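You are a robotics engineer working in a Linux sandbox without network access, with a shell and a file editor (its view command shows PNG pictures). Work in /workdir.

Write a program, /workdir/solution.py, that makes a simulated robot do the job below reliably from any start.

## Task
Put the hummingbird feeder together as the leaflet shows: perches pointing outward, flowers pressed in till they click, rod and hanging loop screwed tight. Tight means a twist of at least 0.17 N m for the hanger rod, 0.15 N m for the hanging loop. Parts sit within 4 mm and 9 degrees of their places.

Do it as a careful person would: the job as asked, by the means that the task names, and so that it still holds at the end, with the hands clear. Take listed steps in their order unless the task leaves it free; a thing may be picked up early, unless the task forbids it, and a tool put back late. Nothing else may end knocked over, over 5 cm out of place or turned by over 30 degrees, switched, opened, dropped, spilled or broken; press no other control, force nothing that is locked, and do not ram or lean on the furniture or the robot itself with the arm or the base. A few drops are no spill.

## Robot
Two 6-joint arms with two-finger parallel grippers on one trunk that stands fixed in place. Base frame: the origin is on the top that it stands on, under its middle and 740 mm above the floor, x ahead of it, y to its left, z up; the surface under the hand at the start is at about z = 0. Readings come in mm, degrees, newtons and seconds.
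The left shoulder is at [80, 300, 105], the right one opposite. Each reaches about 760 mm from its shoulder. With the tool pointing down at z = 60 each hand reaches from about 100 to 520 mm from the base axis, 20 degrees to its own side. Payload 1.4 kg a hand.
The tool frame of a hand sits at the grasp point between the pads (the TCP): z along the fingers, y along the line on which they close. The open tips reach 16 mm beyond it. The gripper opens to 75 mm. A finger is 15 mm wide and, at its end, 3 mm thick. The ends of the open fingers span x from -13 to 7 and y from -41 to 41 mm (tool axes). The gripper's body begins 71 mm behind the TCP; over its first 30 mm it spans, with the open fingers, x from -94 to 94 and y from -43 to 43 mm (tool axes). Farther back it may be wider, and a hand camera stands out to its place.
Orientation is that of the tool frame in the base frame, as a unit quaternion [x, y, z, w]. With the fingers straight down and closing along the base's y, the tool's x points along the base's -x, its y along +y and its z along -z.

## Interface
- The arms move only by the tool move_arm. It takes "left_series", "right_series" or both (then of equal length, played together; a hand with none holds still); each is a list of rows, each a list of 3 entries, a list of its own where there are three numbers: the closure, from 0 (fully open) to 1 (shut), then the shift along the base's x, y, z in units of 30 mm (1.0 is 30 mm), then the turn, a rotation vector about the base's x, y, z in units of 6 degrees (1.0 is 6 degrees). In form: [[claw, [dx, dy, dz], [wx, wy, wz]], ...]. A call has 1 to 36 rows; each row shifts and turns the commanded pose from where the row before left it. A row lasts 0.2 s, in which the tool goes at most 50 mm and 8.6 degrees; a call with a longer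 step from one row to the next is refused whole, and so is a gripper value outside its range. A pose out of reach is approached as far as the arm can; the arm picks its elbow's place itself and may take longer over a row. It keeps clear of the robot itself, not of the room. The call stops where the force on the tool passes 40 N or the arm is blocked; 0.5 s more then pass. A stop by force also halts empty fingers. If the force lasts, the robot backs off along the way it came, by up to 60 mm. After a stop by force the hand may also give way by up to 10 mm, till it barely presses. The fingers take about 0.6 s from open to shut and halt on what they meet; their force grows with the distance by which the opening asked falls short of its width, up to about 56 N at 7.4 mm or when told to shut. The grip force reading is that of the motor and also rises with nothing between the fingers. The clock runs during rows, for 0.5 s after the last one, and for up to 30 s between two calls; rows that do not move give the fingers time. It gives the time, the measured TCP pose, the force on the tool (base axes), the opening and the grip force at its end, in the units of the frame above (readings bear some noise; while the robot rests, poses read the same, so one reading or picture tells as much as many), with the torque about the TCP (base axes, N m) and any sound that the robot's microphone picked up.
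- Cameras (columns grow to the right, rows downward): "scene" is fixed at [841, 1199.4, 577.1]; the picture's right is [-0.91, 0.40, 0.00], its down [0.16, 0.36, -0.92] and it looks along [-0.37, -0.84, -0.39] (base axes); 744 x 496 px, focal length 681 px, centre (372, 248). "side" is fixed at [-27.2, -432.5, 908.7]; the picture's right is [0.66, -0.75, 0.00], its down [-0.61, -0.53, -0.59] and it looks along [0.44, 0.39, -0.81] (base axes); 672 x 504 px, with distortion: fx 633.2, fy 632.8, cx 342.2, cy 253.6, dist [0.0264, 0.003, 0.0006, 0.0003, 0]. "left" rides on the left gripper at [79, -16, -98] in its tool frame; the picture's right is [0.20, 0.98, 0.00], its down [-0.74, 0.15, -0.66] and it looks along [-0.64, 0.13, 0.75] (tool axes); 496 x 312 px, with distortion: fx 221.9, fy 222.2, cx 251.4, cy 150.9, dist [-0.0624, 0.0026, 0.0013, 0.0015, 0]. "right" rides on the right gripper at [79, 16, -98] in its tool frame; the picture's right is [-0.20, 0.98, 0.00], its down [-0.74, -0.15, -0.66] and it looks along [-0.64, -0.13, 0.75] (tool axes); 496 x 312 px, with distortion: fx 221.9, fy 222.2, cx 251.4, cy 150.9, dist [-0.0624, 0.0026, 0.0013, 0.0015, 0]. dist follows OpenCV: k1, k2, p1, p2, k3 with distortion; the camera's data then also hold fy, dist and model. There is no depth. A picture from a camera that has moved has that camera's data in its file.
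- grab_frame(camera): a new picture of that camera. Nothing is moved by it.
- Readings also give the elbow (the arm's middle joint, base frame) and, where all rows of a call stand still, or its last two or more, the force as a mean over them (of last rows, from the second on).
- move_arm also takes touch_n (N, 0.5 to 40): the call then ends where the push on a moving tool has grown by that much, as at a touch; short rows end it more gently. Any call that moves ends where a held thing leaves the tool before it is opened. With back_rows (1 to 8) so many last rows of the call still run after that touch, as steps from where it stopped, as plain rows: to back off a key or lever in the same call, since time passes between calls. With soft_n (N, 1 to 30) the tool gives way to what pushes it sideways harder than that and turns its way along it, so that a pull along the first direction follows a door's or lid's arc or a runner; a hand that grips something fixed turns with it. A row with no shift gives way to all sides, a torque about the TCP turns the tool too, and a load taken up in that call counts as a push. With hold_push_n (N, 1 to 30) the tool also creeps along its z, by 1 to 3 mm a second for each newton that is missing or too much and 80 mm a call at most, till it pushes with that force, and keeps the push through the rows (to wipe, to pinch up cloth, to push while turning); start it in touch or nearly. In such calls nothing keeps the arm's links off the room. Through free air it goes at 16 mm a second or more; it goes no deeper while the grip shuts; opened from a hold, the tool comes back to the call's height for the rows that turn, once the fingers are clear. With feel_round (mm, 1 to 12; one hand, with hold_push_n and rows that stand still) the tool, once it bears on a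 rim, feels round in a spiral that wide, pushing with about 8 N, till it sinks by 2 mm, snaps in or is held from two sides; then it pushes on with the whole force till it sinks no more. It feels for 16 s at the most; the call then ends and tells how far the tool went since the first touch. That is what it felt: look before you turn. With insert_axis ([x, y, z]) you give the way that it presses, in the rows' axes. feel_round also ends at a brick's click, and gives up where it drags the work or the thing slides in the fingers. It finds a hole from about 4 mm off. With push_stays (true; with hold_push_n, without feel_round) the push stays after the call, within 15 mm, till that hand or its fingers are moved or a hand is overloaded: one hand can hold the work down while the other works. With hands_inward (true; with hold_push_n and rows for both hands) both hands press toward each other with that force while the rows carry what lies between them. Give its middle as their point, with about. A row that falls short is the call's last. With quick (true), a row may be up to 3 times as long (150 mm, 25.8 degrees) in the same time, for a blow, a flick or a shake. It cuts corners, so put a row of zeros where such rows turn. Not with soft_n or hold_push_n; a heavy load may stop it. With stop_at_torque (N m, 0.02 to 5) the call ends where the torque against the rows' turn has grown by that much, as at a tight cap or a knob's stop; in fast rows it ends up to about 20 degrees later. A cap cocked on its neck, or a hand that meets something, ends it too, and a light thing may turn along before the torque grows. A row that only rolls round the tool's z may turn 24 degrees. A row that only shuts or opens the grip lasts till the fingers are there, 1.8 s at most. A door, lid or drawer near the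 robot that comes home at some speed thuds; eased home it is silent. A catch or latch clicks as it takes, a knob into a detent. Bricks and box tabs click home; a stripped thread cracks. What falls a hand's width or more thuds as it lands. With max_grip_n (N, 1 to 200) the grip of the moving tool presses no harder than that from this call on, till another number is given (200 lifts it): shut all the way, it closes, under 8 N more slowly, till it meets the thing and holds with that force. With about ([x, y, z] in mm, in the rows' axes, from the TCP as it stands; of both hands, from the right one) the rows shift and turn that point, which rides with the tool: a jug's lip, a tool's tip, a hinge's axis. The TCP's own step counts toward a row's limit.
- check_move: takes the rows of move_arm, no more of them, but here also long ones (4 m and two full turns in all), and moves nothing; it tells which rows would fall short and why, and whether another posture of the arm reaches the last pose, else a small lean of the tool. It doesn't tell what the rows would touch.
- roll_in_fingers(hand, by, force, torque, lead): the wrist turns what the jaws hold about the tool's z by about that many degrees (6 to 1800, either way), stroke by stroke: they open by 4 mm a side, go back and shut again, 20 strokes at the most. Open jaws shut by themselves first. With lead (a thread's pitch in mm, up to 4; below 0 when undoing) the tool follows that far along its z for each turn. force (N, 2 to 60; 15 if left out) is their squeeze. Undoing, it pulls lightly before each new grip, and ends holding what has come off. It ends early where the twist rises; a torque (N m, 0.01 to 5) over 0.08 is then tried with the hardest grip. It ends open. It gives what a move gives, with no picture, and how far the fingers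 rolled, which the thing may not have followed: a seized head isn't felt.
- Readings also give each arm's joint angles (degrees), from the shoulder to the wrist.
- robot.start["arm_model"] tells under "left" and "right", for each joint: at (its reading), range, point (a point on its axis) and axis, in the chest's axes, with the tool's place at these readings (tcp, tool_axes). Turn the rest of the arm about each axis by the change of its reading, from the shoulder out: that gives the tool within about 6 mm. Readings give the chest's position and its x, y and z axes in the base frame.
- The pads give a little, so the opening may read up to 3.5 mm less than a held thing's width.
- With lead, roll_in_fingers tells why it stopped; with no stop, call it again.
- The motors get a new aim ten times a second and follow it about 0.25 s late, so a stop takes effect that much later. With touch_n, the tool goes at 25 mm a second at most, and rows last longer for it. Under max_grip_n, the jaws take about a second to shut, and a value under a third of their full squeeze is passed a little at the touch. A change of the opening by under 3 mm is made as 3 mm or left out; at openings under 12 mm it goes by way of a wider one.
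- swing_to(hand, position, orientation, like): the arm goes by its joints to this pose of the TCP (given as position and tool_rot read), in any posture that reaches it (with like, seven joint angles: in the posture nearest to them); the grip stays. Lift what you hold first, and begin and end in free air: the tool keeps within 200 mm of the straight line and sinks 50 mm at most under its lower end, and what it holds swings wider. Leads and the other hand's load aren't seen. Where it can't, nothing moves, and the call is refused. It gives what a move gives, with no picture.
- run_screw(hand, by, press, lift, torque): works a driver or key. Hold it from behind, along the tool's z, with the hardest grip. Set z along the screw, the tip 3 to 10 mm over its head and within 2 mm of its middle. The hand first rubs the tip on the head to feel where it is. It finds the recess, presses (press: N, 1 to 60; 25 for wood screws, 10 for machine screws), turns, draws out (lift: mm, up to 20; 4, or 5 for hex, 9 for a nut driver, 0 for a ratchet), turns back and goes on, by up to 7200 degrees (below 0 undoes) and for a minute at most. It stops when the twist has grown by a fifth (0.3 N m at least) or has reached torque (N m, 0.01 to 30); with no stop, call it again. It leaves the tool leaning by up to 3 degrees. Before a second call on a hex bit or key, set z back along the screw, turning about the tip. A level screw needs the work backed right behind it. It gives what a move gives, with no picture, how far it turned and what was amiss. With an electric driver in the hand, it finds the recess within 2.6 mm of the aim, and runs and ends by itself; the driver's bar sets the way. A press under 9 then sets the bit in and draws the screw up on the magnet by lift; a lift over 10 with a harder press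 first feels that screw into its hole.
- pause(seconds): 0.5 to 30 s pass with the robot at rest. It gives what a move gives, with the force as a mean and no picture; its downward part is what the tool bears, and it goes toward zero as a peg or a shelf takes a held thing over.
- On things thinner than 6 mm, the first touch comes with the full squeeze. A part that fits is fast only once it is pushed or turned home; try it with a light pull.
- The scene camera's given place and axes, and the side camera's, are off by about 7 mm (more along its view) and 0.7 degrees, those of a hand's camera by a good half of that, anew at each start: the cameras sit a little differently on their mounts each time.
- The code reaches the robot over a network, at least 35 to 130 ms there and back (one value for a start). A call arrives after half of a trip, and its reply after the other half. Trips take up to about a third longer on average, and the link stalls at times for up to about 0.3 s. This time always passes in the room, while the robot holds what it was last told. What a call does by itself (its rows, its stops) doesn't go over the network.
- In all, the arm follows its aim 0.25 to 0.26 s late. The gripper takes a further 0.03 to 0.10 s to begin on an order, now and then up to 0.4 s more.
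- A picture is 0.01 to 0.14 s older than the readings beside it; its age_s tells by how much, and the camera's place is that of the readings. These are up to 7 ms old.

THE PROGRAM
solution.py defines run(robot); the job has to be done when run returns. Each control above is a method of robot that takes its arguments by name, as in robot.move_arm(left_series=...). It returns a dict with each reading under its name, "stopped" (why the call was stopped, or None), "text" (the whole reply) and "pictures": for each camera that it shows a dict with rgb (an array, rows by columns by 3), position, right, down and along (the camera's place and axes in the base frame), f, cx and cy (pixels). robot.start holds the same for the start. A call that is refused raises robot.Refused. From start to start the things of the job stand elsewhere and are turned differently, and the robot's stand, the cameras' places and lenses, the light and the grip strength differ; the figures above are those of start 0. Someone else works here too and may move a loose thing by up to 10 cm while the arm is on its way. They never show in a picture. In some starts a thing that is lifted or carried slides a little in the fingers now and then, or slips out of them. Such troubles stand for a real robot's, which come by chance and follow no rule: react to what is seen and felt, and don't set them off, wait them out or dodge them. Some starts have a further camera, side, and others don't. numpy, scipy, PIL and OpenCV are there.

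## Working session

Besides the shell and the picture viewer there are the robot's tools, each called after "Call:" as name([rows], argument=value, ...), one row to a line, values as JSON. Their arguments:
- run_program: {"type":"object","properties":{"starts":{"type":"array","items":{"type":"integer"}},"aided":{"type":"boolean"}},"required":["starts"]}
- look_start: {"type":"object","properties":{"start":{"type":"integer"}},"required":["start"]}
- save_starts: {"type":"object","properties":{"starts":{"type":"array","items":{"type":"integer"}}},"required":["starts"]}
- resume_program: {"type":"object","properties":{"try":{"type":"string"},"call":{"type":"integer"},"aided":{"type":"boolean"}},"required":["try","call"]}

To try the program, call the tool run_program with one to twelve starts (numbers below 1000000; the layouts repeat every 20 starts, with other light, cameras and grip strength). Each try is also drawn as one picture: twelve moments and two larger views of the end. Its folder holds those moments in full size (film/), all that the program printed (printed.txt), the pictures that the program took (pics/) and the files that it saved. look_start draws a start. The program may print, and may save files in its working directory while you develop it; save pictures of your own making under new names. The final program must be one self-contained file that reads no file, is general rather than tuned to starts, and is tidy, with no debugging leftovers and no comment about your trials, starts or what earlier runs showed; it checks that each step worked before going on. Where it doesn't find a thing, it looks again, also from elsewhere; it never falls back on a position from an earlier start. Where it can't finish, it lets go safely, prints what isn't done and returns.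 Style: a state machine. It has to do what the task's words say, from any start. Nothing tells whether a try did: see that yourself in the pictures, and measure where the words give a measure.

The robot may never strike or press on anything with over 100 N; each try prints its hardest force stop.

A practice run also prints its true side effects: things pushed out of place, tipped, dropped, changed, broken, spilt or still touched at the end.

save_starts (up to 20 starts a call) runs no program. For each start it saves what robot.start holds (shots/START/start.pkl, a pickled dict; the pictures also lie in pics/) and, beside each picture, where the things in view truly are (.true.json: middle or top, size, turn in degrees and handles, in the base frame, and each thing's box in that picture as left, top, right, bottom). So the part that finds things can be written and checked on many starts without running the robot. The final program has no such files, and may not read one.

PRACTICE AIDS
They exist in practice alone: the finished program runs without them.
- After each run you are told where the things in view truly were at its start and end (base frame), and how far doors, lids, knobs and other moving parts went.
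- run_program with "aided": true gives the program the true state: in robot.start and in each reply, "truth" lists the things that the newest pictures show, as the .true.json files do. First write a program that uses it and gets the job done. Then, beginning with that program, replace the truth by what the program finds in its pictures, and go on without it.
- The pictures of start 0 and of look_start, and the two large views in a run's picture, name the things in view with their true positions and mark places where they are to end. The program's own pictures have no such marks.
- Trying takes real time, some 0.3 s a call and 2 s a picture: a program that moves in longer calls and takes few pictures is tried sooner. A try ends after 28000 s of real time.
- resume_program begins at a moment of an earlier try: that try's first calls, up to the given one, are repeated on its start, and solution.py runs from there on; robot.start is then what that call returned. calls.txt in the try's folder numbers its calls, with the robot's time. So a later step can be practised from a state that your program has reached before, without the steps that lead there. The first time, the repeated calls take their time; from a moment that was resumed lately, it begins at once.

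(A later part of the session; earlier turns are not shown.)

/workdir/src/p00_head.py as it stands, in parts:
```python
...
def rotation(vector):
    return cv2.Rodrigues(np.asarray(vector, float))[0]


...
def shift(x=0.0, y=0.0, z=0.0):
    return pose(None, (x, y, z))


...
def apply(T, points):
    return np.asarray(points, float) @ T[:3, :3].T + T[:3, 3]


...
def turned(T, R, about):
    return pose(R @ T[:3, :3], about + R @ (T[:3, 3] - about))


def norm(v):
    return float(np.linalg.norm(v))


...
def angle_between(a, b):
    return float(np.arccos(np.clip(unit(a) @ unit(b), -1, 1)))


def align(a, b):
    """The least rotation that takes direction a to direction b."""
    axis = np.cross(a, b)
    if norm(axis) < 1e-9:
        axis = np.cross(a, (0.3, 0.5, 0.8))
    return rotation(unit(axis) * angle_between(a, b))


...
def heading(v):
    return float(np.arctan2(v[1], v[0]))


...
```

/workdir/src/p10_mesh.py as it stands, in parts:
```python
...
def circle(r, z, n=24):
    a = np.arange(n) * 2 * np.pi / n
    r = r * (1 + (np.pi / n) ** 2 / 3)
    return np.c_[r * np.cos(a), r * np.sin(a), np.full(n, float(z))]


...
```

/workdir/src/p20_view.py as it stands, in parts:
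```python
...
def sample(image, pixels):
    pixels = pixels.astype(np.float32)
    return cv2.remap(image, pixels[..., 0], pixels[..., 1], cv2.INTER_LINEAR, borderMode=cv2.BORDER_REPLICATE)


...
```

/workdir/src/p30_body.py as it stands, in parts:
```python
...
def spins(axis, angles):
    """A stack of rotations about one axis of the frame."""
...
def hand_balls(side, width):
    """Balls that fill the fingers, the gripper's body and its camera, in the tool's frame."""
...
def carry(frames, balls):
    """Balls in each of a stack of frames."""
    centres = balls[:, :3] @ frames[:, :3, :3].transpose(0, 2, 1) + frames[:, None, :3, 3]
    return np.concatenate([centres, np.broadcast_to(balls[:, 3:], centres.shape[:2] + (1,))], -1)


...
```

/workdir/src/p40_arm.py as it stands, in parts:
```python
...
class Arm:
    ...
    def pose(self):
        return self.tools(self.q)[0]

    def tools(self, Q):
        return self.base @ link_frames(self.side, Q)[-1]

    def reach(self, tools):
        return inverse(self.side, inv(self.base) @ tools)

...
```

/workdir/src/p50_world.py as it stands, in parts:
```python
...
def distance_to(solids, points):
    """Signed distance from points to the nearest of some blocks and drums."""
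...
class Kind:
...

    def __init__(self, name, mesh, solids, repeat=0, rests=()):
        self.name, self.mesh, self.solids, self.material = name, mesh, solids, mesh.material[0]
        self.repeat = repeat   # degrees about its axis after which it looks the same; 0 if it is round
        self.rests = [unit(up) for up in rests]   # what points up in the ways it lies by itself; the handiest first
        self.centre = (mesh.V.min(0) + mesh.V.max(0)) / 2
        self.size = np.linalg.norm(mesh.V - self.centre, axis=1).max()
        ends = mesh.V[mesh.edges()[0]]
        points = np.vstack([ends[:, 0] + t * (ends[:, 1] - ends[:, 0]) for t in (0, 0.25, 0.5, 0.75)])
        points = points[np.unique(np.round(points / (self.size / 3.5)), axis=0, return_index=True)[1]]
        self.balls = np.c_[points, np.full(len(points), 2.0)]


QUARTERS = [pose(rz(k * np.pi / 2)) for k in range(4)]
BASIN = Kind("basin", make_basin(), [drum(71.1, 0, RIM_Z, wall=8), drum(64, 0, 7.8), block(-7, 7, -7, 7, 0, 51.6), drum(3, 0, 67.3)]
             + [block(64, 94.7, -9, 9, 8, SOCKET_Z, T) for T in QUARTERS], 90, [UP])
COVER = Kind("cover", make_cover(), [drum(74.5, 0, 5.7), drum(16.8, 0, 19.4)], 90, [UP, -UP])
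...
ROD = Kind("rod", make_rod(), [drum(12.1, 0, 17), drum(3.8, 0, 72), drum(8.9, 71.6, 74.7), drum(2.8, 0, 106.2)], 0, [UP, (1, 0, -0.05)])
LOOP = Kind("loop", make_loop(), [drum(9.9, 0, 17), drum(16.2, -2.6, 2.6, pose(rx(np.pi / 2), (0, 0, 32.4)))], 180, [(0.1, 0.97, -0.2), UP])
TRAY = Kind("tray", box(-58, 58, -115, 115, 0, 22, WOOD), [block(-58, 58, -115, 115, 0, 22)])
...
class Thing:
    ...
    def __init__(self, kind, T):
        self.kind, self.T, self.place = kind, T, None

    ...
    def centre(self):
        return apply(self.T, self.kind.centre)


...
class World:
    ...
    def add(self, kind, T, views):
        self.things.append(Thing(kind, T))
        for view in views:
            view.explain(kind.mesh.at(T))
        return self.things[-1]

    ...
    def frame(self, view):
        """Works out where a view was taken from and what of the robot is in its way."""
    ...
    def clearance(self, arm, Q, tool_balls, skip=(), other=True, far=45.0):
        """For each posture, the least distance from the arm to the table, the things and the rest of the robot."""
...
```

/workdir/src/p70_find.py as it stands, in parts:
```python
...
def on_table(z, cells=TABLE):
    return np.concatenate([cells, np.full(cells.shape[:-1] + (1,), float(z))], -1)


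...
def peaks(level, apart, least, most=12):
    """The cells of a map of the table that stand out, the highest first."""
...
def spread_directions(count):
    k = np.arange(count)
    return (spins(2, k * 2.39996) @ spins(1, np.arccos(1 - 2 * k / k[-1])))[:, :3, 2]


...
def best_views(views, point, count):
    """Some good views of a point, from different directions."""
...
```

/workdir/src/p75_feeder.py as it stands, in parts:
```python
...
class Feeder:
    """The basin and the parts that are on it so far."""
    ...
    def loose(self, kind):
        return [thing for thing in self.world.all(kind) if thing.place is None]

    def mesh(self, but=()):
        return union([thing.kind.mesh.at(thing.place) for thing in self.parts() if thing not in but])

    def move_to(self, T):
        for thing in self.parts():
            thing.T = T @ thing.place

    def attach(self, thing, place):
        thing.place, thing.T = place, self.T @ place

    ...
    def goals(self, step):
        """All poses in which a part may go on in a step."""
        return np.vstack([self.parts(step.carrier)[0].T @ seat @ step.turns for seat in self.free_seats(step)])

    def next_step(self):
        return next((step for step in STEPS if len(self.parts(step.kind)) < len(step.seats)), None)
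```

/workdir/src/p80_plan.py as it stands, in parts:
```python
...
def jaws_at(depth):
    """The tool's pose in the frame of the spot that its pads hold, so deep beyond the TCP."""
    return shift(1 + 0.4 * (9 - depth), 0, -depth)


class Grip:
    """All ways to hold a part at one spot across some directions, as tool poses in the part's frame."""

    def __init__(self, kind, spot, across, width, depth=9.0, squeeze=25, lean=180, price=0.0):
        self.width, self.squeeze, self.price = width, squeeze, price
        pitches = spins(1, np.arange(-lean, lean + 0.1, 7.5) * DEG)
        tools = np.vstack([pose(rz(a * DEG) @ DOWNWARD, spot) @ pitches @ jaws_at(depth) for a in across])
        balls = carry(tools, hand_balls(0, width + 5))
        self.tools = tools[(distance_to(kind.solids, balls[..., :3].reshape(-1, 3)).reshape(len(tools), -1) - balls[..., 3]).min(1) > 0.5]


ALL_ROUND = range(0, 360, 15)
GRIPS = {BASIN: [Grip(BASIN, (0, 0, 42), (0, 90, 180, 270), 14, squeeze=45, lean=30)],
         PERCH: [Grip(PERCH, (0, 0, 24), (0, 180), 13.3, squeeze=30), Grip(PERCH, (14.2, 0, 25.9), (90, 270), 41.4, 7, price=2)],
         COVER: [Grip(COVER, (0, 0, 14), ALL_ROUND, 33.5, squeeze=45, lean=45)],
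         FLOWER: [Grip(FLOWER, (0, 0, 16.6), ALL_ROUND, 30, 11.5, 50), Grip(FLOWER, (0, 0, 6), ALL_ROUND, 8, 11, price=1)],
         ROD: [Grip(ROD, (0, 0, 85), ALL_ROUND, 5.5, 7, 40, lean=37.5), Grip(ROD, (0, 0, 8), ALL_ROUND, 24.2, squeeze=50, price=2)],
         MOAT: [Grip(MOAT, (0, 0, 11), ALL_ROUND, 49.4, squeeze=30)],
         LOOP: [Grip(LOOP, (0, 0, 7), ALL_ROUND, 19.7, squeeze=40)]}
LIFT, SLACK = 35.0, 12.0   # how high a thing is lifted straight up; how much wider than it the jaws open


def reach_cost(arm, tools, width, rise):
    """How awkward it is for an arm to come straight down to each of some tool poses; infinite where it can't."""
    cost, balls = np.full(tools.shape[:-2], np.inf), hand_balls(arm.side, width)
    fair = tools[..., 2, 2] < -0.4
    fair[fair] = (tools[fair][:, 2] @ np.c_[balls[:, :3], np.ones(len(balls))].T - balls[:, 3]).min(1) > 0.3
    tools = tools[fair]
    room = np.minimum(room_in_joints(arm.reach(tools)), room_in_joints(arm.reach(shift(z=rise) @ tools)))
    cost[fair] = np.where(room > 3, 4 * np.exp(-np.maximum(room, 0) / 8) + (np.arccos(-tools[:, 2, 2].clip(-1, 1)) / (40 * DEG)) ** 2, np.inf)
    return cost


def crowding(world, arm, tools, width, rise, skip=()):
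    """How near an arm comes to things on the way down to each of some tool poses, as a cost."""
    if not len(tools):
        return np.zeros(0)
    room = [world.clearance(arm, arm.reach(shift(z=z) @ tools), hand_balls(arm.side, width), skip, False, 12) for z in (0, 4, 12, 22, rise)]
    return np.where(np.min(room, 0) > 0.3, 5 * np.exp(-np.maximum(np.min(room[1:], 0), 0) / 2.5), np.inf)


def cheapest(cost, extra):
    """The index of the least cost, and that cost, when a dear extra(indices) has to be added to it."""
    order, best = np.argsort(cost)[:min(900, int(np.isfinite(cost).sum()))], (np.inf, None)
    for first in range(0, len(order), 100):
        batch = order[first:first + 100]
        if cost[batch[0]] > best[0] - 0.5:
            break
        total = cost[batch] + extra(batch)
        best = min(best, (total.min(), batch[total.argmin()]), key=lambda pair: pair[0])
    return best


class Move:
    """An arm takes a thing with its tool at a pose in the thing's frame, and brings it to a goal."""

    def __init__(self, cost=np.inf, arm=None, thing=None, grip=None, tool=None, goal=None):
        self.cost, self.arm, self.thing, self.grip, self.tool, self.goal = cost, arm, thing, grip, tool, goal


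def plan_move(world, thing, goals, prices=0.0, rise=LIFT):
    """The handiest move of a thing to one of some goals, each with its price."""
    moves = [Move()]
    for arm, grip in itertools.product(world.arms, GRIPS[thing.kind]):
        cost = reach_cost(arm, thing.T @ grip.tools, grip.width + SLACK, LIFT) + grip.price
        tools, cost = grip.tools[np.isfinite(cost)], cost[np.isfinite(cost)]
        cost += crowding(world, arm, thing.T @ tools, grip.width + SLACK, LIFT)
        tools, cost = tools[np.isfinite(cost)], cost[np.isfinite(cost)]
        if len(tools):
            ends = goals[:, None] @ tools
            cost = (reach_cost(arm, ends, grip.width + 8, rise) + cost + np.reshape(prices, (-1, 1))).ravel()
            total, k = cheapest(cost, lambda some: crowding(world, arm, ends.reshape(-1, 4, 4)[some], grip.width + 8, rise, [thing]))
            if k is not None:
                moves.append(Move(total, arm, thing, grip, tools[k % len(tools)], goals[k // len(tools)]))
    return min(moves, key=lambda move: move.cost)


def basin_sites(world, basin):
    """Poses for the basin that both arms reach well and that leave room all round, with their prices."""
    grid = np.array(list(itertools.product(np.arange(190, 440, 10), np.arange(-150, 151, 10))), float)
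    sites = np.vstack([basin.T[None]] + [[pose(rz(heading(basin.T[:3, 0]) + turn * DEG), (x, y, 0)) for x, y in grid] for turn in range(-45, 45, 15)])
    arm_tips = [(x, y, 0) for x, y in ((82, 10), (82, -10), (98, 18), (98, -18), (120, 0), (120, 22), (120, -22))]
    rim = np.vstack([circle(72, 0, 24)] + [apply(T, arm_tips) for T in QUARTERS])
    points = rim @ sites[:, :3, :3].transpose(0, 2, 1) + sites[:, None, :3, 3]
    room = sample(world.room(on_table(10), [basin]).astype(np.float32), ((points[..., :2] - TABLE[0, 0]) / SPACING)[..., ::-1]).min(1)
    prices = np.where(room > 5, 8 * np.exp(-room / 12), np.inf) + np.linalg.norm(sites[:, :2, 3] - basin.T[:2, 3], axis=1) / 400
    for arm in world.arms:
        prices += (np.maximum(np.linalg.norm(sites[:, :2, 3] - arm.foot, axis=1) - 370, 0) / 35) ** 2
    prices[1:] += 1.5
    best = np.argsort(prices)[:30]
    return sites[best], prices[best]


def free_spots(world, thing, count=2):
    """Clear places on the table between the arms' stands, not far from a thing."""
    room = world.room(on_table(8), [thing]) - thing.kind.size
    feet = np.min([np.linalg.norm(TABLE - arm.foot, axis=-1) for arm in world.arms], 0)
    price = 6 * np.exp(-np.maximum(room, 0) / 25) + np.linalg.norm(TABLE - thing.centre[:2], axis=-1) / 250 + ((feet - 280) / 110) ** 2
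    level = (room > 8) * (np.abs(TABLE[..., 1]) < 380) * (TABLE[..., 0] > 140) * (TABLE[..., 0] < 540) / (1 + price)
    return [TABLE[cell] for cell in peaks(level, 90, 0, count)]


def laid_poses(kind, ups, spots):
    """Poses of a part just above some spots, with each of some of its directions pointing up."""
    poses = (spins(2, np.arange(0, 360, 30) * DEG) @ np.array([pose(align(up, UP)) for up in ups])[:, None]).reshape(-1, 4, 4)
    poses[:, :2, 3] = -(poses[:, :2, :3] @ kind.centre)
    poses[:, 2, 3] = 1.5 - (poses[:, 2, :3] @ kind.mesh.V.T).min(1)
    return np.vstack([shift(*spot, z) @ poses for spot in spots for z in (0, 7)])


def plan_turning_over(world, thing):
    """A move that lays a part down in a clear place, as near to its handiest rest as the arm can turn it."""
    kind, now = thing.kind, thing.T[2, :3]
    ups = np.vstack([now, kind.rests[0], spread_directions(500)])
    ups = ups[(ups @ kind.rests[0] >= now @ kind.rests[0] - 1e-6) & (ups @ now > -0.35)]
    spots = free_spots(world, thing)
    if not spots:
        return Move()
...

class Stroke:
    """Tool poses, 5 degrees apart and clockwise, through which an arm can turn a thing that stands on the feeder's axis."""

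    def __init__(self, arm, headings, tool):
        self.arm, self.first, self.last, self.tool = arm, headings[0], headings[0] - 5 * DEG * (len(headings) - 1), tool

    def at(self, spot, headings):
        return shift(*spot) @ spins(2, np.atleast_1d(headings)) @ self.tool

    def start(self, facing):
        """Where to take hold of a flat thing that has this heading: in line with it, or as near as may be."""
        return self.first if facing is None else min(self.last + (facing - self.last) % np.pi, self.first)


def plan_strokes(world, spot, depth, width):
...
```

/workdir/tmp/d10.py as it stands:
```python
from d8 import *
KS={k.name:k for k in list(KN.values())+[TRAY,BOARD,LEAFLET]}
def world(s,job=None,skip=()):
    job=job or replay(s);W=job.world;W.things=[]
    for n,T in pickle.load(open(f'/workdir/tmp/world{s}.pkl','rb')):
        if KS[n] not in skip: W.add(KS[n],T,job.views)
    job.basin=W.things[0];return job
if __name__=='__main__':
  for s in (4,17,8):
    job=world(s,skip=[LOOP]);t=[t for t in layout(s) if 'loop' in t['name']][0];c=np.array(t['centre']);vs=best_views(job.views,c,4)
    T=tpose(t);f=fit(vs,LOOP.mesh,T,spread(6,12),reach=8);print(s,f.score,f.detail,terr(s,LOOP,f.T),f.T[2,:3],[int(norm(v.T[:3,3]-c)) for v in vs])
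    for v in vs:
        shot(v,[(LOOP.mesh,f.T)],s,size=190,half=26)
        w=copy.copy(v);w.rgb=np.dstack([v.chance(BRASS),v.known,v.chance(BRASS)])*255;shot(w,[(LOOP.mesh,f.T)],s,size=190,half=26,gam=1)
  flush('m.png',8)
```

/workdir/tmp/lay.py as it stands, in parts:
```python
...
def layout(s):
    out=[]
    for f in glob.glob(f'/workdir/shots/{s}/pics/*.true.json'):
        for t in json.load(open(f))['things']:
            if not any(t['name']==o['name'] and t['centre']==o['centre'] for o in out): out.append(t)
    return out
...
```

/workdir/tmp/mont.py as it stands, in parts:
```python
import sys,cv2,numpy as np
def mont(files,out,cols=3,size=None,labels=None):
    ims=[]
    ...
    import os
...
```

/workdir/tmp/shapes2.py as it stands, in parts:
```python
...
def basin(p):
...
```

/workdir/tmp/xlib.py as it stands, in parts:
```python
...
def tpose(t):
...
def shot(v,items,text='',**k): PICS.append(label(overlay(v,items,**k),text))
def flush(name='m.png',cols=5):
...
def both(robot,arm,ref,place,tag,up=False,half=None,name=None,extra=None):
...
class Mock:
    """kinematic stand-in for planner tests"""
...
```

```bash
cd /workdir && python3 - <<'E'
import re
s=open('src/p80_plan.py').read()
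a=s.index('def basin_sites');b=s.index('class Stroke')
new='''def basin_sites(world, basin):
    """Poses for the basin that both arms reach well and that leave room all round, with their prices."""
    grid = np.array(list(itertools.product(np.arange(190, 440, 10), np.arange(-150, 151, 10))), float)
    sites = np.vstack([basin.T[None]] + [[pose(rz(heading(basin.T[:3, 0]) + turn * DEG), (x, y, 0)) for x, y in grid] for turn in range(-45, 45, 15)])
    perch = [(x, y, 0) for x, y in ((82, 10), (82, -10), (98, 18), (98, -18), (120, 0), (120, 22), (120, -22))]
    points = np.vstack([circle(r, 0, r // 3) for r in (12, 32, 52, 72)] + [apply(T, perch) for T in QUARTERS])
    points = points @ sites[:, :3, :3].transpose(0, 2, 1) + sites[:, None, :3, 3]
    room = sample(world.room(on_table(10), [basin]).astype(np.float32), ((points[..., :2] - TABLE[0, 0]) / SPACING)[..., ::-1]).min(1)
    prices = np.where(room > 6, 8 * np.exp(-np.maximum(room, 0) / 12), np.inf) + np.linalg.norm(sites[:, :2, 3] - basin.T[:2, 3], axis=1) / 400
    prices += (np.maximum(260 - sites[:, 0, 3], 0) / 40) ** 2
    for arm in world.arms:
        prices += (np.maximum(np.linalg.norm(sites[:, :2, 3] - arm.foot, axis=1) - 370, 0) / 35) ** 2
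    prices[1:] += 1.5
    best = np.argsort(prices)[:30]
    return sites[best], prices[best]


def free_spots(world, thing):
    """Clear places on the table, not far from a thing: some that are handy for either arm, and one for both."""
    room = world.room(on_table(8), [thing]) - thing.kind.size
    clear = (room > 8) * (np.abs(TABLE[..., 1]) < 380) * (TABLE[..., 0] > 140) * (TABLE[..., 0] < 540)
    price = 6 * np.exp(-np.maximum(room, 0) / 25) + np.linalg.norm(TABLE - thing.centre[:2], axis=-1) / 250
    left, right = (((np.linalg.norm(TABLE - arm.foot, axis=-1) - 300) / 110) ** 2 for arm in world.arms)
    cells = [cell for far, count in ((left, 2), (right, 2), (2 * np.maximum(left, right), 1))
             for cell in peaks(clear / (1 + price + far), 90, 0, count)]
    return np.array([TABLE[cell] for cell in cells]).reshape(-1, 2)


def laid(kind, turns, spots, height):
    """Poses of a part that is turned in some ways, with its lowest point at a height over some spots."""
    poses = turns.copy()
    poses[..., :2, 3] = -(poses[..., :2, :3] @ kind.centre)
    poses[..., 2, 3] = height - (poses[..., 2, :3] @ kind.mesh.V.T).min(-1)
    return np.array([shift(*spot) @ poses for spot in spots])


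def lying(ups):
    """Turns about the vertical of a part that has each of some of its directions pointing up."""
    return (spins(2, np.arange(0, 360, 30) * DEG) @ np.array([pose(align(up, UP)) for up in ups])[:, None]).reshape(-1, 4, 4)


def onward_costs(world, thing, poses, goals, rise):
    """For poses in which a part might lie in the clear, the cost of the handiest move from there to a goal."""
    best = np.full(poses.shape[:-2], np.inf)
    for arm, grip in itertools.product(world.arms, GRIPS[thing.kind]):
        ends = goals[:, None] @ grip.tools
        cost = reach_cost(arm, ends, grip.width + 8, rise)
        ends, cost = ends[cost.argmin(0), np.arange(len(grip.tools))], cost.min(0) + grip.price
        cost[cost < np.inf] += crowding(world, arm, ends[cost < np.inf], grip.width + 8, rise, [thing])
        best = np.minimum(best, (reach_cost(arm, poses[..., None, :, :] @ grip.tools, grip.width + SLACK, LIFT) + cost).min(-1))
    return best


def handy_layouts(world, thing, goals, rise):
    """Ways to lay a part down so that it settles where one move takes it to a goal, with their prices."""
    kind, spots = thing.kind, free_spots(world, thing)
    rests = lying(kind.ups(kind.rests[:kind.handy]))
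    tips = np.array([(0, 0, 0)] + [tip for angle in (10, 20) for tip in circle(angle * DEG, 0, 6)])
    poses = laid(kind, np.array([pose(rotation(tip)) @ rests for tip in tips]), spots, 1.5)
    prices = 2 * onward_costs(world, thing, laid(kind, rests, spots, 0), goals, rise)[:, None] + np.linalg.norm(tips, axis=1)[:, None] / (8 * DEG)
    return poses[prices < np.inf], prices[prices < np.inf]


def turned_layouts(world, thing):
    """Ways to lay a part down that are priced by how far they leave it from its handiest rest."""
    kind, now = thing.kind, thing.T[2, :3]
    best = max(kind.ups(kind.rests[:1]), key=lambda up: up @ now)
    ups = np.vstack([now, best, spread_directions(300)])
    poses = laid(kind, lying(ups[(ups @ best >= now @ best - 1e-6) & (ups @ now > -0.35)]), free_spots(world, thing), 1.5).reshape(-1, 4, 4)
    return poses, 20 + np.arccos(np.clip(poses[:, 2, :3] @ best, -1, 1)) / (6 * DEG)


def or_dropped(poses, prices):
    """Adds the same poses a little higher up, for when the fingers reach below the part."""
    return np.vstack([poses, shift(z=7) @ poses]), np.r_[prices, prices + 1.5]


'''
s=s[:a]+new+s[b:]
s=s.replace('''    def __init__(self, cost=np.inf, arm=None, thing=None, grip=None, tool=None, goal=None):
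        self.cost, self.arm, self.thing, self.grip, self.tool, self.goal = cost, arm, thing, grip, tool, goal''','''    def __init__(self, cost=np.inf, arm=None, thing=None, grip=None, tool=None, goal=None):
        self.cost, self.arm, self.thing, self.grip, self.tool, self.goal = cost, arm, thing, grip, tool, goal''')
open('src/p80_plan.py','w').write(s)
s=open('src/p50_world.py').read()
s=s.replace('''    def __init__(self, name, mesh, solids, repeat=0, rests=()):''','''    def __init__(self, name, mesh, solids, repeat=0, rests=(), handy=1):''')
s=s.replace('''the handiest first
''','''the handiest first
        self.handy = handy     # from how many of those it can be mounted
''')
s=s.replace('''        self.balls = np.c_[points, np.full(len(points), 2.0)]
''','''        self.balls = np.c_[points, np.full(len(points), 2.0)]

    def ups(self, rests):
        """Some rests with their look-alikes."""
        return np.array([rz(turn * DEG) @ up for up in rests for turn in range(0, 360 if up[2] < 0.999 else 1, self.repeat or 60)])
''')
s=s.replace("180, [(0.1, 0.97, -0.2), UP])","180, [UP, (0.1, 0.97, -0.2)], 2)")
open('src/p50_world.py','w').write(s)
E
cat > tmp/k14.py <<'E'
from d10 import *
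def settle(kind,T):
    up=max(kind.ups(kind.rests),key=lambda u:u@T[2,:3])
    T=turned(T,align(T[:3,:3]@up,UP),apply(T,kind.centre));T[2,3]-=apply(T,kind.mesh.V)[:,2].min();return T
def tilt(T): return int(np.arccos(-T[2,2])/DEG)
if __name__=='__main__':
  for s in map(int,sys.argv[1:]):
    job=Job(Mock(s));job.views=[];job=world(s,job,skip=[LOOP] if s in(4,17) else []);W=job.world;B=job.basin;t=time.time()
    if s in(4,17): W.add(LOOP,tpose([t for t in layout(s) if 'loop' in t['name']][0]),[])
    S,P=basin_sites(W,B);m=plan_move(W,B,S,P);F=Feeder(W,B);F.move_to(m.goal);out=[];n=0
    while (step:=F.next_step()) and n<7:
        G=F.goals(step);m=min((plan_move(W,th,G,rise=step.rise) for th in F.loose(step.kind)),key=lambda m:m.cost)
        if m.cost<np.inf:
            out.append('%s%s%d:%.0f'%(step.kind.name[0],m.arm.name[0].upper(),GRIPS[step.kind].index(m.grip),m.cost));F.attach(m.thing,inv(F.T)@m.goal)
            if step.thread:
                m.thing.place=m.thing.place@shift(z=-step.thread.travel);F.move_to(F.T)
                K=plan_strokes(W,np.r_[F.T[:2,3],step.thread.height],9,step.thread.opening)
                out.append('[%s]'%' '.join('%s%d'%(a.name[0],max([(k.first-k.last)/DEG for k in K if k.arm is a]+[0])) for a in W.arms))
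            continue
        n+=1;m=min((plan_move(W,th,*or_dropped(*handy_layouts(W,th,G,step.rise))) for th in F.loose(step.kind)),key=lambda m:m.cost)
        if m.cost==np.inf: m=min((plan_move(W,th,*or_dropped(*turned_layouts(W,th))) for th in F.loose(step.kind)),key=lambda m:m.cost)
        if m.cost==np.inf: out.append('STUCK %s %s'%(step.kind.name,[(th.centre.round(),th.T[2,:3]) for th in F.loose(step.kind)]));break
        a=angle_between(m.thing.T[2,:3],step.kind.rests[0])/DEG;b=angle_between(m.goal[2,:3],step.kind.rests[0])/DEG
        m.thing.T=settle(step.kind,m.goal);out.append('(%s%s %d>%d>%d:%.0f)'%(step.kind.name[0],m.arm.name[0].upper(),a,b,angle_between(m.thing.T[2,:3],step.kind.rests[0])/DEG,m.cost))
    print(s,F.T[:2,3].round(),'%.0fs'%(time.time()-t),*out,flush=True)
E
cd tmp && (timeout 550 python3 k14.py 0 1 2 3 4 5 6 7 8 9 > a.txt 2>&1 & timeout 550 python3 k14.py 10 11 12 13 14 15 16 17 18 19 > b.txt 2>&1; wait; cat a.txt b.txt)
```

```text
10 [270.  10.] 8s pL0:2 pL0:2 pL0:2 pL0:2 cR0:1 fL0:2 fL0:2 fL0:3 fL0:3 rR0:2 [l175 r175] mR0:2 lR0:5 [l135 r135]
11 [290. -23.] 7s pR0:2 pL0:3 pL0:4 (pL 1>0>0:7) pR0:2 cR0:1 fL0:2 fL0:2 fL0:2 fL0:3 rR0:2 [l169 r169] mR0:2 STUCK loop [(array([ 448., -321.,   14.]), array([ 0.28, -0.95,  0.16]))]
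12 [300.  50.] 1s pL0:2 pL0:2 pL0:3 STUCK perch [(array([248., 455.,  12.]), array([0.3 , 0.92, 0.25]))]
13 [190. -60.] 22s pR0:2 pR0:3 (pL 0>0>0:4) pR0:2 (pL 0>0>0:5) pL0:2 cR0:1 fL0:2 fR0:2 fR0:2 (fL 41>0>0:4) fR0:2 rR0:2 [l105 r130] mR0:2 lR0:5 [l130 r130]
14 [210.  50.] 6s pL0:2 pL0:2 pR0:2 pL0:4 cR0:1 fL0:1 fL0:1 fL0:2 fL0:4 rR0:2 [l124 r115] mR0:2 STUCK loop [(array([ 431., -293.,    8.]), array([ 0.05, -0.97, -0.22]))]
15 [310. -30.] 6s pR0:2 pL0:2 pL0:3 pL0:5 cR0:1 fR0:2 fL0:2 fL0:2 fL0:2 rR0:2 [l165 r175] mR0:2 (lR 102>101>101:9) lL0:5 [l135 r135]
16 [340.   0.] 5s pL0:2 pL0:2 pR0:2 pR0:2 cR0:1 fL0:2 fL0:2 fL0:2 fR0:2 rR0:2 [l169 r169] mR0:2 (lR 100>101>101:9) lL0:5 [l135 r135]
17 [250.  20.] 5s pL0:3 pL0:3 pL0:3 pL1:7 cR0:1 fL0:2 fL0:2 fL0:2 fL0:2 rR0:2 [l169 r175] mR0:2 lR0:5 [l135 r135]
18 [240. -30.] 10s pL0:2 pL0:2 pL0:3 (pL 0>0>0:5) pR0:2 cR0:1 fL0:2 fL0:2 fL0:2 (fL 179>93>42:40) (fL 42>0>0:4) fR0:2 rR0:2 [l175 r169] mR0:2 (lR 101>101>101:9) lL0:5 [l135 r135]
19 [330. -30.] 4s pR0:2 pL0:2 pL0:2 pL0:6 cR0:1 fL0:2 fR0:2 fL0:2 fL0:2 rR0:2 [l170 r169] mR0:2 lR0:5 [l130 r140]
```

```bash
cd /workdir/tmp && cat > k15.py <<'E'
from k14 import *
def why(W,th):
    print(th.kind.name,th.centre.round(),th.T[2,:3],'low',apply(th.T,th.kind.mesh.V)[:,2].min().round(1),'near',[(t.kind.name,round(float(distance_to(t.kind.solids,apply(inv(t.T)@th.T,th.kind.mesh.V)).min()),1)) for t in W.things if t is not th and distance_to(t.kind.solids,apply(inv(t.T)@th.T,th.kind.mesh.V)).min()<40])
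    for arm,grip in itertools.product(W.arms,GRIPS[th.kind]):
        c=reach_cost(arm,th.T@grip.tools,grip.width+SLACK,LIFT);ok=np.isfinite(c)
        if not ok.any(): print('  ',arm.name,grip.width,'unreach');continue
        T=th.T@grip.tools[ok]
        r=np.array([W.clearance(arm,arm.reach(shift(z=z)@T),hand_balls(arm.side,grip.width+SLACK),(),False,12) for z in (0,4,12,22,35)])
        k=r.min(0).argmax();print('  ',arm.name,grip.width,ok.sum(),(r.min(0)>.3).sum(),r[:,k],tilt(T[k]))
for s,k,x in ((11,LOOP,448),(14,LOOP,431),(12,PERCH,248),(3,PERCH,332)):
    job=Job(Mock(s));job.views=[];job=world(s,job);W=job.world
    why(W,min(W.all(k),key=lambda t:abs(t.centre[0]-x)))
E
python3 k15.py; (time timeout 100 python3 k14.py 0) 2>&1 | tail -5; free -m
```

```text
loop [ 448. -321.   14.] [ 0.28 -0.95  0.16] low 0.7 near [('board', 0.1), ('rod', 35.0)]
   left 19.7 unreach
   right 19.7 19 0 [-1.29  2.71  4.18  8.47 12.  ] 16
loop [ 431. -293.    8.] [ 0.05 -0.97 -0.22] low 0.2 near [('board', 0.2)]
   left 19.7 unreach
   right 19.7 36 0 [-2.79  1.21  5.04  9.57 12.  ] 11
perch [248. 455.  12.] [0.3  0.92 0.25] low -0.7 near [('tray', 24.3)]
   left 13.3 unreach
   left 41.4 unreach
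   right 13.3 unreach
   right 41.4 unreach
perch [332.  73.  14.] [ 0.37  0.93 -0.  ] low 0.1 near [('tray', 3.3)]
   left 13.3 unreach
   left 41.4 unreach
   right 13.3 unreach
   right 41.4 unreach
bash: line 162:  5462 Killed                     timeout 100 python3 k14.py 0

real	0m14.388s
user	0m13.154s
sys	0m4.377s
               total        used        free      shared  buff/cache   available
Mem:            3984         250        3834          13          48        3734
Swap:              0           0           0
```

```bash
cd /workdir/tmp && cat > q3.py <<'E'
from k14 import *
for s,k,x in ((11,LOOP,448),(14,LOOP,431),(12,PERCH,248),(3,PERCH,332)):
    job=world(s);W=job.world;th=min(W.all(k),key=lambda t:abs(t.centre[0]-x))
    for v in best_views(job.views,th.centre,3): shot(v,[(k.mesh,th.T)],s,size=300,half=40)
flush('m.png',6)
E
python3 q3.py
```

```text
(no output)
```

View /workdir/tmp/m.png

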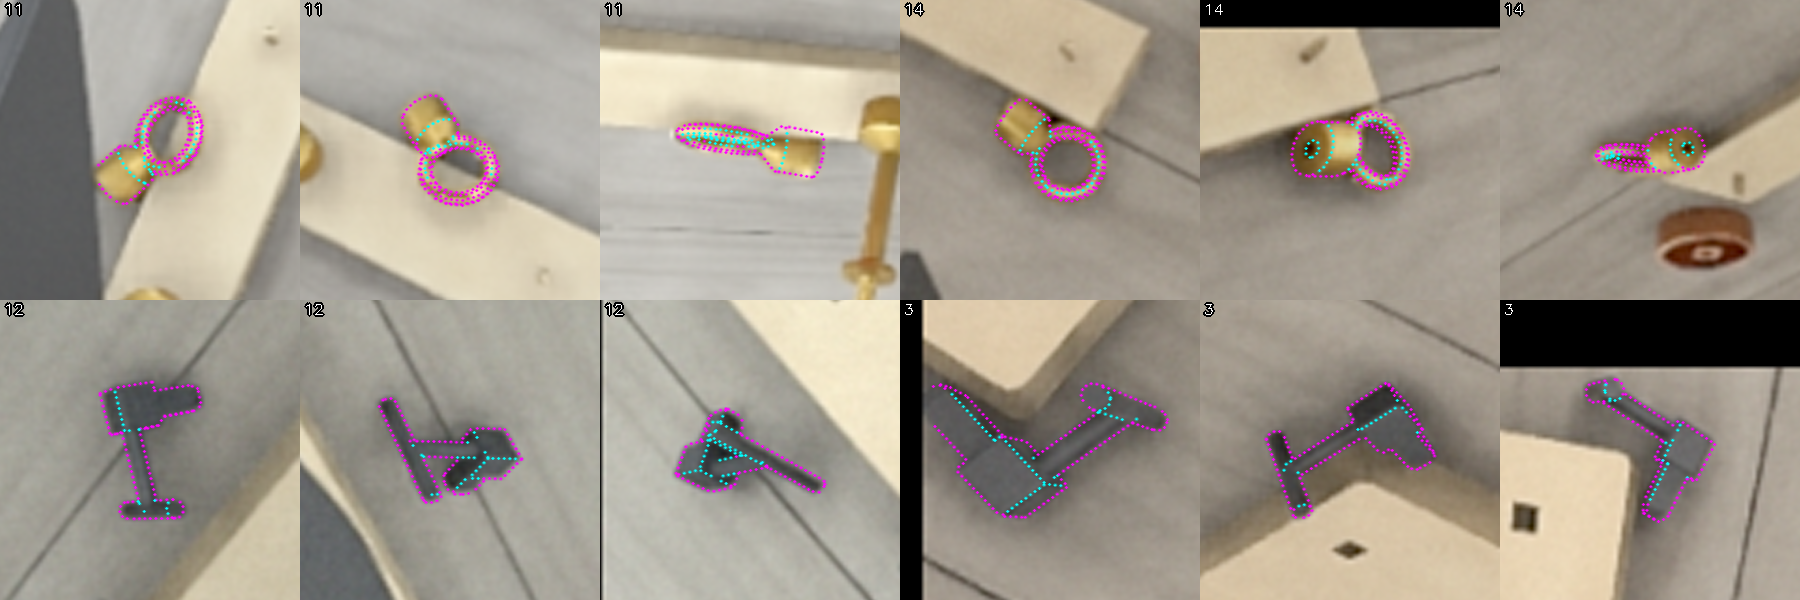

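```bash
cd /workdir && python3 - <<'E'
s=open('src/p80_plan.py').read()
a=s.index('class Grip');b=s.index('LIFT, SLACK')
s=s[:a]+'''class Grip:
    """All ways to hold a part at one spot across some directions about an axis, as tool poses in the part's frame."""

    def __init__(self, kind, spot, across, width, depth=9.0, squeeze=25, lean=180, price=0.0, axis=UP):
        self.width, self.squeeze, self.price = width, squeeze, price
        pitches = spins(1, np.arange(-lean, lean + 0.1, 7.5) * DEG)
        tools = np.vstack([pose(align(UP, axis) @ rz(a * DEG) @ DOWNWARD, spot) @ pitches @ jaws_at(depth) for a in across])
        balls = carry(tools, hand_balls(0, width + 5))
        self.tools = tools[(distance_to(kind.solids, balls[..., :3].reshape(-1, 3)).reshape(len(tools), -1) - balls[..., 3]).min(1) > 0.5]


ALL_ROUND = range(0, 360, 15)
FIRM_GRIPS = {BASIN: [Grip(BASIN, (0, 0, 42), (0, 90, 180, 270), 14, squeeze=45, lean=30)],
              PERCH: [Grip(PERCH, (0, 0, 24), (0, 180), 13.3, squeeze=30), Grip(PERCH, (14.2, 0, 25.9), (90, 270), 41.4, 7, price=2)],
              COVER: [Grip(COVER, (0, 0, 14), ALL_ROUND, 33.5, squeeze=45, lean=45)],
              FLOWER: [Grip(FLOWER, (0, 0, 16.6), ALL_ROUND, 30, 11.5, 50)],
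              ROD: [Grip(ROD, (0, 0, 85), ALL_ROUND, 5.5, 7, 40, lean=37.5), Grip(ROD, (0, 0, 8), ALL_ROUND, 24.2, squeeze=50, price=2)],
              MOAT: [Grip(MOAT, (0, 0, 11), ALL_ROUND, 49.4, squeeze=30)],
              LOOP: [Grip(LOOP, (0, 0, 7), ALL_ROUND, 19.7, squeeze=40)]}
# Grips that do for laying a part down elsewhere, but not for putting it in.
LOOSE_GRIPS = {PERCH: [Grip(PERCH, (32, y, 25.9), range(0, 360, 30), 5.7, price=4, axis=Y_AXIS * np.sign(y)) for y in (-14, 14)],
               FLOWER: [Grip(FLOWER, (0, 0, 6), ALL_ROUND, 8, 11, price=1)],
               MOAT: [Grip(MOAT, (0, 23.2, 13), (0, 180), 3, lean=30, price=6)],
               LOOP: [Grip(LOOP, (0, 0, 32.4), ALL_ROUND, 32.4, 11, 40, price=4, axis=Y_AXIS)]}
'''+s[b:]
a=s.index('def plan_move');b=s.index('def basin_sites')
s=s[:a]+'''def plan_move(world, thing, goals, prices=None, rise=LIFT, firm=True):
    """The handiest move of a thing to one of some goals, each with its price."""
    best, prices = Move(), np.zeros(len(goals)) if prices is None else prices
    order = np.argsort(prices)
    for arm, grip in itertools.product(world.arms, FIRM_GRIPS[thing.kind] + ([] if firm else LOOSE_GRIPS.get(thing.kind, []))):
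        taking = reach_cost(arm, thing.T @ grip.tools, grip.width + SLACK, LIFT) + grip.price
        tools, taking = grip.tools[taking < best.cost], taking[taking < best.cost]
        taking += crowding(world, arm, thing.T @ tools, grip.width + SLACK, LIFT)
        tools, taking = tools[taking < best.cost], taking[taking < best.cost]
        for some in np.array_split(order, len(goals) * len(tools) // 60000 + 1):
            if len(tools) and len(some) and prices[some[0]] + taking.min() < best.cost - 0.5:
                cost, k = cheapest_end(world, arm, thing, (goals[some, None] @ tools).reshape(-1, 4, 4), (prices[some, None] + taking).ravel(), grip, rise)
                if cost < best.cost:
                    best = Move(cost, arm, thing, grip, tools[k % len(tools)], goals[some[k // len(tools)]])
    return best


'''+s[b:]
a=s.index('def cheapest(');b=s.index('class Move')
s=s[:a]+'''def cheapest_end(world, arm, thing, tools, prices, grip, rise):
    """The least cost of setting a thing down with the tool at one of some poses, each with its price, and that pose's index."""
    cost = reach_cost(arm, tools, grip.width + 8, rise) + prices
    order, best = np.argsort(cost)[:min(900, int(np.isfinite(cost).sum()))], (np.inf, None)
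    for first in range(0, len(order), 100):
        batch = order[first:first + 100]
        if cost[batch[0]] > best[0] - 0.5:
            break
        total = cost[batch] + crowding(world, arm, tools[batch], grip.width + 8, rise, [thing])
        best = min(best, (total.min(), batch[total.argmin()]), key=lambda pair: pair[0])
    return best


'''+s[b:]
s=s.replace("itertools.product(world.arms, GRIPS[thing.kind])","itertools.product(world.arms, FIRM_GRIPS[thing.kind])")
open('src/p80_plan.py','w').write(s)
s=open('tmp/k14.py').read()
s=s.replace("GRIPS[step.kind].index","FIRM_GRIPS[step.kind].index").replace("G,step.rise))) for","G,step.rise)),firm=False) for").replace("turned_layouts(W,th))) for","turned_layouts(W,th)),firm=False) for").replace("m.cost))\n    print","m.cost)+'w%d'%m.grip.width)\n    print")
open('tmp/k14.py','w').write(s)
E
cd tmp && (timeout 550 python3 k14.py 0 1 2 3 4 5 6 7 8 9 > a.txt 2>&1 & timeout 550 python3 k14.py 10 11 12 13 14 15 16 17 18 19 > b.txt 2>&1; wait; cat a.txt b.txt)
```

```text
0 [240. -60.] 17s pL0:3 (pR 0>0>0:4)w13 pL0:2 (pL 0>0>0:5)w13 pR0:2 (pL 0>0>0:7)w13 pR0:2 cR0:1 fL0:2 fR0:2 fL0:2 (fL 178>93>42:39)w30 fR0:2 rR0:2 [l169 r165] mR0:2 (lR 101>101>101:9)w19 lL0:5 [l135 r135]
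1 [250. -30.] 13s pL0:2 pL0:2 pL0:3 (pL 0>0>0:4)w13 pR0:2 cR0:1 fL0:2 fR0:2 fL0:3 fL0:3 rR0:2 [l169 r169] mR0:2 (lR 101>101>101:8)w19 (lL 101>101>101:8)w19 lR0:5 [l140 r135]
2 [260. -20.] 9s pL0:1 pR0:2 pL0:2 pL0:2 cR0:1 fL0:2 fR0:2 fL0:2 fR0:2 rR0:2 [l175 r169] mR0:2 lR0:5 [l135 r135]
3 [340. -40.] 7s pR0:2 pL0:2 (pL 0>0>0:4)w13 pR0:2 (pR 103>21>0:14)w5 pL0:2 cR0:1 fR0:2 fL0:2 fL0:2 fL0:3 rR0:2 [l160 r175] mR0:2 lR0:5 [l130 r135]
4 [250. -20.] 7s pL0:2 pR0:2 pL0:2 pL0:3 cR0:1 fL0:2 fR0:2 fL0:2 (fL 42>0>0:5)w30 fL0:2 rR0:2 [l175 r169] mR0:2 lR0:5 [l135 r135]
5 [340.  20.] 13s pL0:2 pL0:2 pR0:2 (pL 137>56>0:34)w13 pL0:4 cL0:1 fL0:2 fL0:2 fL0:2 fL0:2 rR0:2 [l169 r165] mR0:2 (lR 101>101>101:8)w19 (lL 101>101>101:8)w19 (lL 101>101>101:8)w19 (lL 101>101>101:8)w19 (lL 101>101>101:8)w19 (lL 101>101>101:8)w19
6 [240. -30.] 9s pL0:2 pR0:2 pL0:2 (pL 1>0>0:4)w13 pR0:2 cR0:1 fL0:2 fL0:2 fL0:2 fR0:3 rR0:2 [l175 r169] mR0:2 lR0:5 [l135 r135]
7 [250.  20.] 8s pL0:2 pL0:2 (pL 1>0>0:4)w13 pL0:2 (pL 102>10>0:14)w5 pL0:2 cR0:1 fL0:2 fL0:2 fL0:2 fL0:2 rR0:2 [l169 r175] mR0:2 (lR 103>101>101:9)w19 lR0:5 [l135 r135]
8 [270.  10.] 8s pL0:2 pL0:2 (pL 1>0>0:4)w13 pR0:2 (pL 88>21>0:15)w5 pL0:2 cR0:1 fL0:1 fL0:2 fL0:2 fL0:2 rR0:2 [l175 r175] mR0:2 (lR 101>101>101:9)w19 (lR 101>101>101:8)w19 (lR 101>101>101:8)w19 (lR 101>101>101:8)w19 (lR 101>101>101:8)w19
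9 [320.  10.] 4s pL0:2 pL0:2 pL0:4 (pL 1>0>0:5)w13 pR0:2 cR0:1 fL0:2 fL0:2 fL0:2 fL0:2 rR0:2 [l175 r169] mR0:3 lR0:4 [l135 r130]
10 [270.  10.] 8s pL0:2 pL0:2 pL0:2 pL0:2 cR0:1 fL0:2 fL0:2 fL0:3 fL0:3 rR0:2 [l175 r175] mR0:2 lR0:5 [l135 r135]
11 [290. -23.] 7s pR0:2 pL0:3 pL0:4 (pL 1>0>0:7)w13 pR0:2 cR0:1 fL0:2 fL0:2 fL0:2 fL0:3 rR0:2 [l169 r169] mR0:2 (lR 81>0>0:11)w32 lR0:3 [l135 r140]
12 [300.  50.] 9s pL0:2 pL0:2 pL0:3 (pL 89>21>0:13)w5 pL0:2 cL0:1 fL0:2 fL0:2 fL0:2 (fL 48>0>0:5)w30 fL0:2 rR0:2 [l169 r169] mR0:2 lR0:5 [l135 r130]
13 [190. -60.] 13s pR0:2 pR0:3 (pL 0>0>0:4)w13 pR0:2 (pL 0>0>0:5)w13 pL0:2 cR0:1 fL0:2 fR0:2 fR0:2 (fL 41>0>0:4)w30 fR0:2 rR0:2 [l105 r130] mR0:2 lR0:5 [l130 r130]
14 [210.  50.] 8s pL0:2 pL0:2 pR0:2 pL0:4 cR0:1 fL0:1 fL0:1 fL0:2 fL0:4 rR0:2 [l124 r115] mR0:2 STUCK loop [(array([ 431., -293.,    8.]), array([ 0.05, -0.97, -0.22]))]
15 [310. -30.] 8s pR0:2 pL0:2 pL0:3 pL0:5 cR0:1 fR0:2 fL0:2 fL0:2 fL0:2 rR0:2 [l165 r175] mR0:2 (lR 102>101>101:9)w19 lL0:5 [l135 r135]
16 [340.   0.] 7s pL0:2 pL0:2 pR0:2 pR0:2 cR0:1 fL0:2 fL0:2 fL0:2 fR0:2 rR0:2 [l169 r169] mR0:2 (lR 100>101>101:9)w19 lL0:5 [l135 r135]
17 [250.  20.] 6s pL0:3 pL0:3 pL0:3 pL1:7 cR0:1 fL0:2 fL0:2 fL0:2 fL0:2 rR0:2 [l169 r175] mR0:2 lR0:5 [l135 r135]
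18 [240. -30.] 10s pL0:2 pL0:2 pL0:3 (pL 0>0>0:5)w13 pR0:2 cR0:1 fL0:2 fL0:2 fL0:2 (fL 179>93>42:40)w8 (fL 42>0>0:4)w30 fR0:2 rR0:2 [l175 r169] mR0:2 (lR 101>101>101:9)w19 lL0:5 [l135 r135]
19 [330. -30.] 5s pR0:2 pL0:2 pL0:2 pL0:6 cR0:1 fL0:2 fR0:2 fL0:2 fL0:2 rR0:2 [l170 r169] mR0:2 lR0:5 [l130 r140]
```

```bash
cd /workdir && python3 - <<'E'
s=open('src/p80_plan.py').read()
s=s.replace("fair = tools[..., 2, 2] < -0.4","fair = tools[..., 2, 2] < -0.15")
s=s.replace('''    prices = 2 * onward_costs(world, thing, laid(kind, rests, spots, 0), goals, rise)[:, None] + np.linalg.norm(tips, axis=1)[:, None] / (8 * DEG)
''','''    settled = laid(kind, spins(2, np.array([-10, 10]) * DEG)[:, None] @ rests, spots, 0)
    prices = onward_costs(world, thing, settled, goals, rise).sum(1, keepdims=True) + np.linalg.norm(tips, axis=1)[:, None] / (8 * DEG)
''')
s=s.replace('''LOOP: [Grip(LOOP, (0, 0, 32.4), ALL_ROUND, 32.4, 11, 40, price=4, axis=Y_AXIS)]}''','''LOOP: [Grip(LOOP, (0, 0, 32.4), ALL_ROUND, 32.4, 11, 40, price=4, axis=Y_AXIS)]
               + [Grip(LOOP, (0, 0, 32.4) + ry(a * DEG) @ (0, 0, 13.65), (-a, 180 - a), 5.1, 11, 40, price=5, axis=Y_AXIS) for a in (-90, -45, 45, 90)]}''')
open('src/p80_plan.py','w').write(s)
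E
cd tmp && python3 - <<'E'
from dev import *
for g in LOOSE_GRIPS[LOOP][1:]: print(len(g.tools),g.tools[0][:3,1] if len(g.tools) else '',apply(g.tools[0],(-.2,0,11)) if len(g.tools) else '')
E
(timeout 550 python3 k14.py 0 1 5 7 8 > a.txt 2>&1 & timeout 550 python3 k14.py 11 14 15 16 18 > b.txt 2>&1; wait; cat a.txt b.txt)
```

```text
0  
0  
0  
0  
0 [240. -60.] 16s pL0:3 (pR 0>0>0:4)w13 pL0:2 (pL 0>0>0:6)w13 pR0:2 (pL 0>0>0:7)w13 pR0:2 cR0:1 fL0:2 fR0:2 fL0:2 (fL 178>93>42:39)w30 fR0:2 rR0:2 [l169 r165] mR0:2 (lR 101>101>101:9)w19 lL0:5 [l135 r135]
1 [250. -30.] 10s pL0:2 pL0:2 pL0:3 (pL 0>0>0:4)w13 pR0:2 cR0:1 fL0:2 fR0:2 fL0:3 fL0:3 rR0:2 [l169 r169] mR0:2 (lR 101>101>101:8)w19 (lL 101>101>101:8)w19 lR0:5 [l140 r135]
5 [340.  20.] 10s pL0:2 pL0:2 pR0:2 (pL 137>56>0:34)w13 pL0:4 cL0:1 fL0:2 fL0:2 fL0:2 fL0:2 rR0:2 [l169 r165] mR0:2 (lR 101>101>101:8)w19 (lR 101>101>101:8)w19 lL0:5 [l130 r130]
7 [250.  20.] 8s pL0:2 pL0:2 (pL 1>0>0:5)w13 pL0:2 (pL 102>10>0:14)w5 pL0:2 cR0:1 fL0:2 fL0:2 fL0:2 fL0:2 rR0:2 [l169 r175] mR0:2 lR0:6 [l135 r135]
8 [270.  10.] 9s pL0:2 pL0:2 (pL 1>0>0:4)w13 pR0:2 (pL 88>21>0:15)w5 pL0:2 cR0:1 fL0:1 fL0:2 fL0:2 fL0:2 rR0:2 [l175 r175] mR0:2 (lR 101>101>101:9)w19 (lR 101>101>101:8)w19 (lR 101>101>101:8)w19 (lR 101>101>101:8)w19 (lR 101>101>101:8)w19
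11 [290. -23.] 8s pR0:2 pL0:3 pL0:4 (pL 1>0>0:8)w13 pR0:2 cR0:1 fL0:2 fL0:2 fL0:2 fL0:3 rR0:2 [l169 r169] mR0:2 (lR 81>0>0:11)w32 lR0:3 [l135 r140]
14 [210.  50.] 9s pL0:2 pL0:2 pR0:2 pL0:4 cR0:1 fL0:1 fL0:1 fL0:2 fL0:4 rR0:2 [l124 r115] mR0:2 STUCK loop [(array([ 431., -293.,    8.]), array([ 0.05, -0.97, -0.22]))]
15 [310. -30.] 8s pR0:2 pL0:2 pL0:3 pL0:5 cR0:1 fR0:2 fL0:2 fL0:2 fL0:2 rR0:2 [l165 r175] mR0:2 (lR 102>101>101:9)w19 lL0:5 [l135 r135]
16 [340.   0.] 7s pL0:2 pL0:2 pR0:2 pR0:2 cR0:1 fL0:2 fL0:2 fL0:2 fR0:2 rR0:2 [l169 r169] mR0:2 (lR 100>101>101:9)w19 lL0:5 [l135 r135]
18 [240. -30.] 12s pL0:2 pL0:2 pL0:3 (pL 0>0>0:5)w13 pR0:2 cR0:1 fL0:2 fL0:2 fL0:2 (fL 179>93>42:40)w8 (fL 42>0>0:4)w30 fR0:2 rR0:2 [l175 r169] mR0:2 (lR 101>101>101:9)w19 lL0:5 [l135 r135]
```

```bash
cd /workdir && sed -i 's/drum(16.2, -2.6, 2.6, pose(rx(np.pi \/ 2), (0, 0, 32.4)))\]/drum(16.2, -2.6, 2.6, pose(rx(np.pi \/ 2), (0, 0, 32.4)), 5.1)]/' src/p50_world.py && python3 - <<'E'
s=open('src/p80_plan.py').read()
a=s.index('def onward_costs');b=s.index('def handy_layouts')
s=s[:a]+'''def onward_costs(world, thing, poses, goals, rise):
    """For poses in which a part might lie, the cost of the handiest move from there to a goal."""
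    shape, poses = poses.shape[:-2], poses.reshape(-1, 4, 4)
    best = np.full(len(poses), np.inf)
    for arm, grip in itertools.product(world.arms, FIRM_GRIPS[thing.kind]):
        ends = goals[:, None] @ grip.tools
        cost = reach_cost(arm, ends, grip.width + 8, rise)
        ends, cost = ends[cost.argmin(0), np.arange(len(grip.tools))], cost.min(0) + grip.price
        cost[cost < np.inf] += crowding(world, arm, ends[cost < np.inf], grip.width + 8, rise, [thing])
        cost = cost + reach_cost(arm, poses[:, None] @ grip.tools, grip.width + SLACK, LIFT)
        takes, cost = poses @ grip.tools[cost.argmin(1)], cost.min(1)
        cost[cost < np.inf] += crowding(world, arm, takes[cost < np.inf], grip.width + SLACK, LIFT, [thing])
        best = np.minimum(best, cost)
    return best.reshape(shape)


'''+s[b:]
open('src/p80_plan.py','w').write(s)
E
cd tmp && python3 - <<'E'
from dev import *
for g in LOOSE_GRIPS[LOOP][1:]: print(len(g.tools),g.tools[0][:3,1] if len(g.tools) else '',apply(g.tools[0],(-.2,0,11)) if len(g.tools) else '')
E
(timeout 550 python3 k14.py 0 1 5 7 8 > a.txt 2>&1 & timeout 550 python3 k14.py 11 14 15 16 18 > b.txt 2>&1; wait; cat a.txt b.txt | sed 's/ p.* m/ m/')
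```

```text
4 [-1.  0. -0.] [-13.65   0.    32.4 ]
0  
0  
4 [ 1.  0. -0.] [13.65  0.   32.4 ]
0 [240. -60.] 19s mR0:2 (lR 101>101>101:11)w19 lR0:5 [l135 r135]
1 [250. -30.] 10s mR0:2 (lR 101>101>101:10)w19 lR0:5 [l140 r135]
5 [340.  20.] 8s mR0:2 (lR 101>101>101:10)w19 lR0:5 [l130 r130]
7 [250.  20.] 9s mR0:2 lR0:6 [l135 r135]
8 [270.  10.] 6s mR0:2 (lR 101>101>101:10)w19 lR0:5 [l135 r135]
11 [290. -23.] 10s mR0:2 (lR 81>0>0:12)w32 lR0:3 [l135 r140]
14 [210.  50.] 9s mR0:2 (lR 102>101>101:17)w5 lR0:5 [l130 r135]
15 [310. -30.] 8s mR0:2 (lR 102>101>101:11)w19 lR0:5 [l135 r135]
16 [340.   0.] 7s mR0:2 (lR 100>101>101:11)w19 lR0:5 [l135 r135]
18 [240. -30.] 13s mR0:2 (lR 101>101>101:11)w19 lR0:5 [l135 r135]
```

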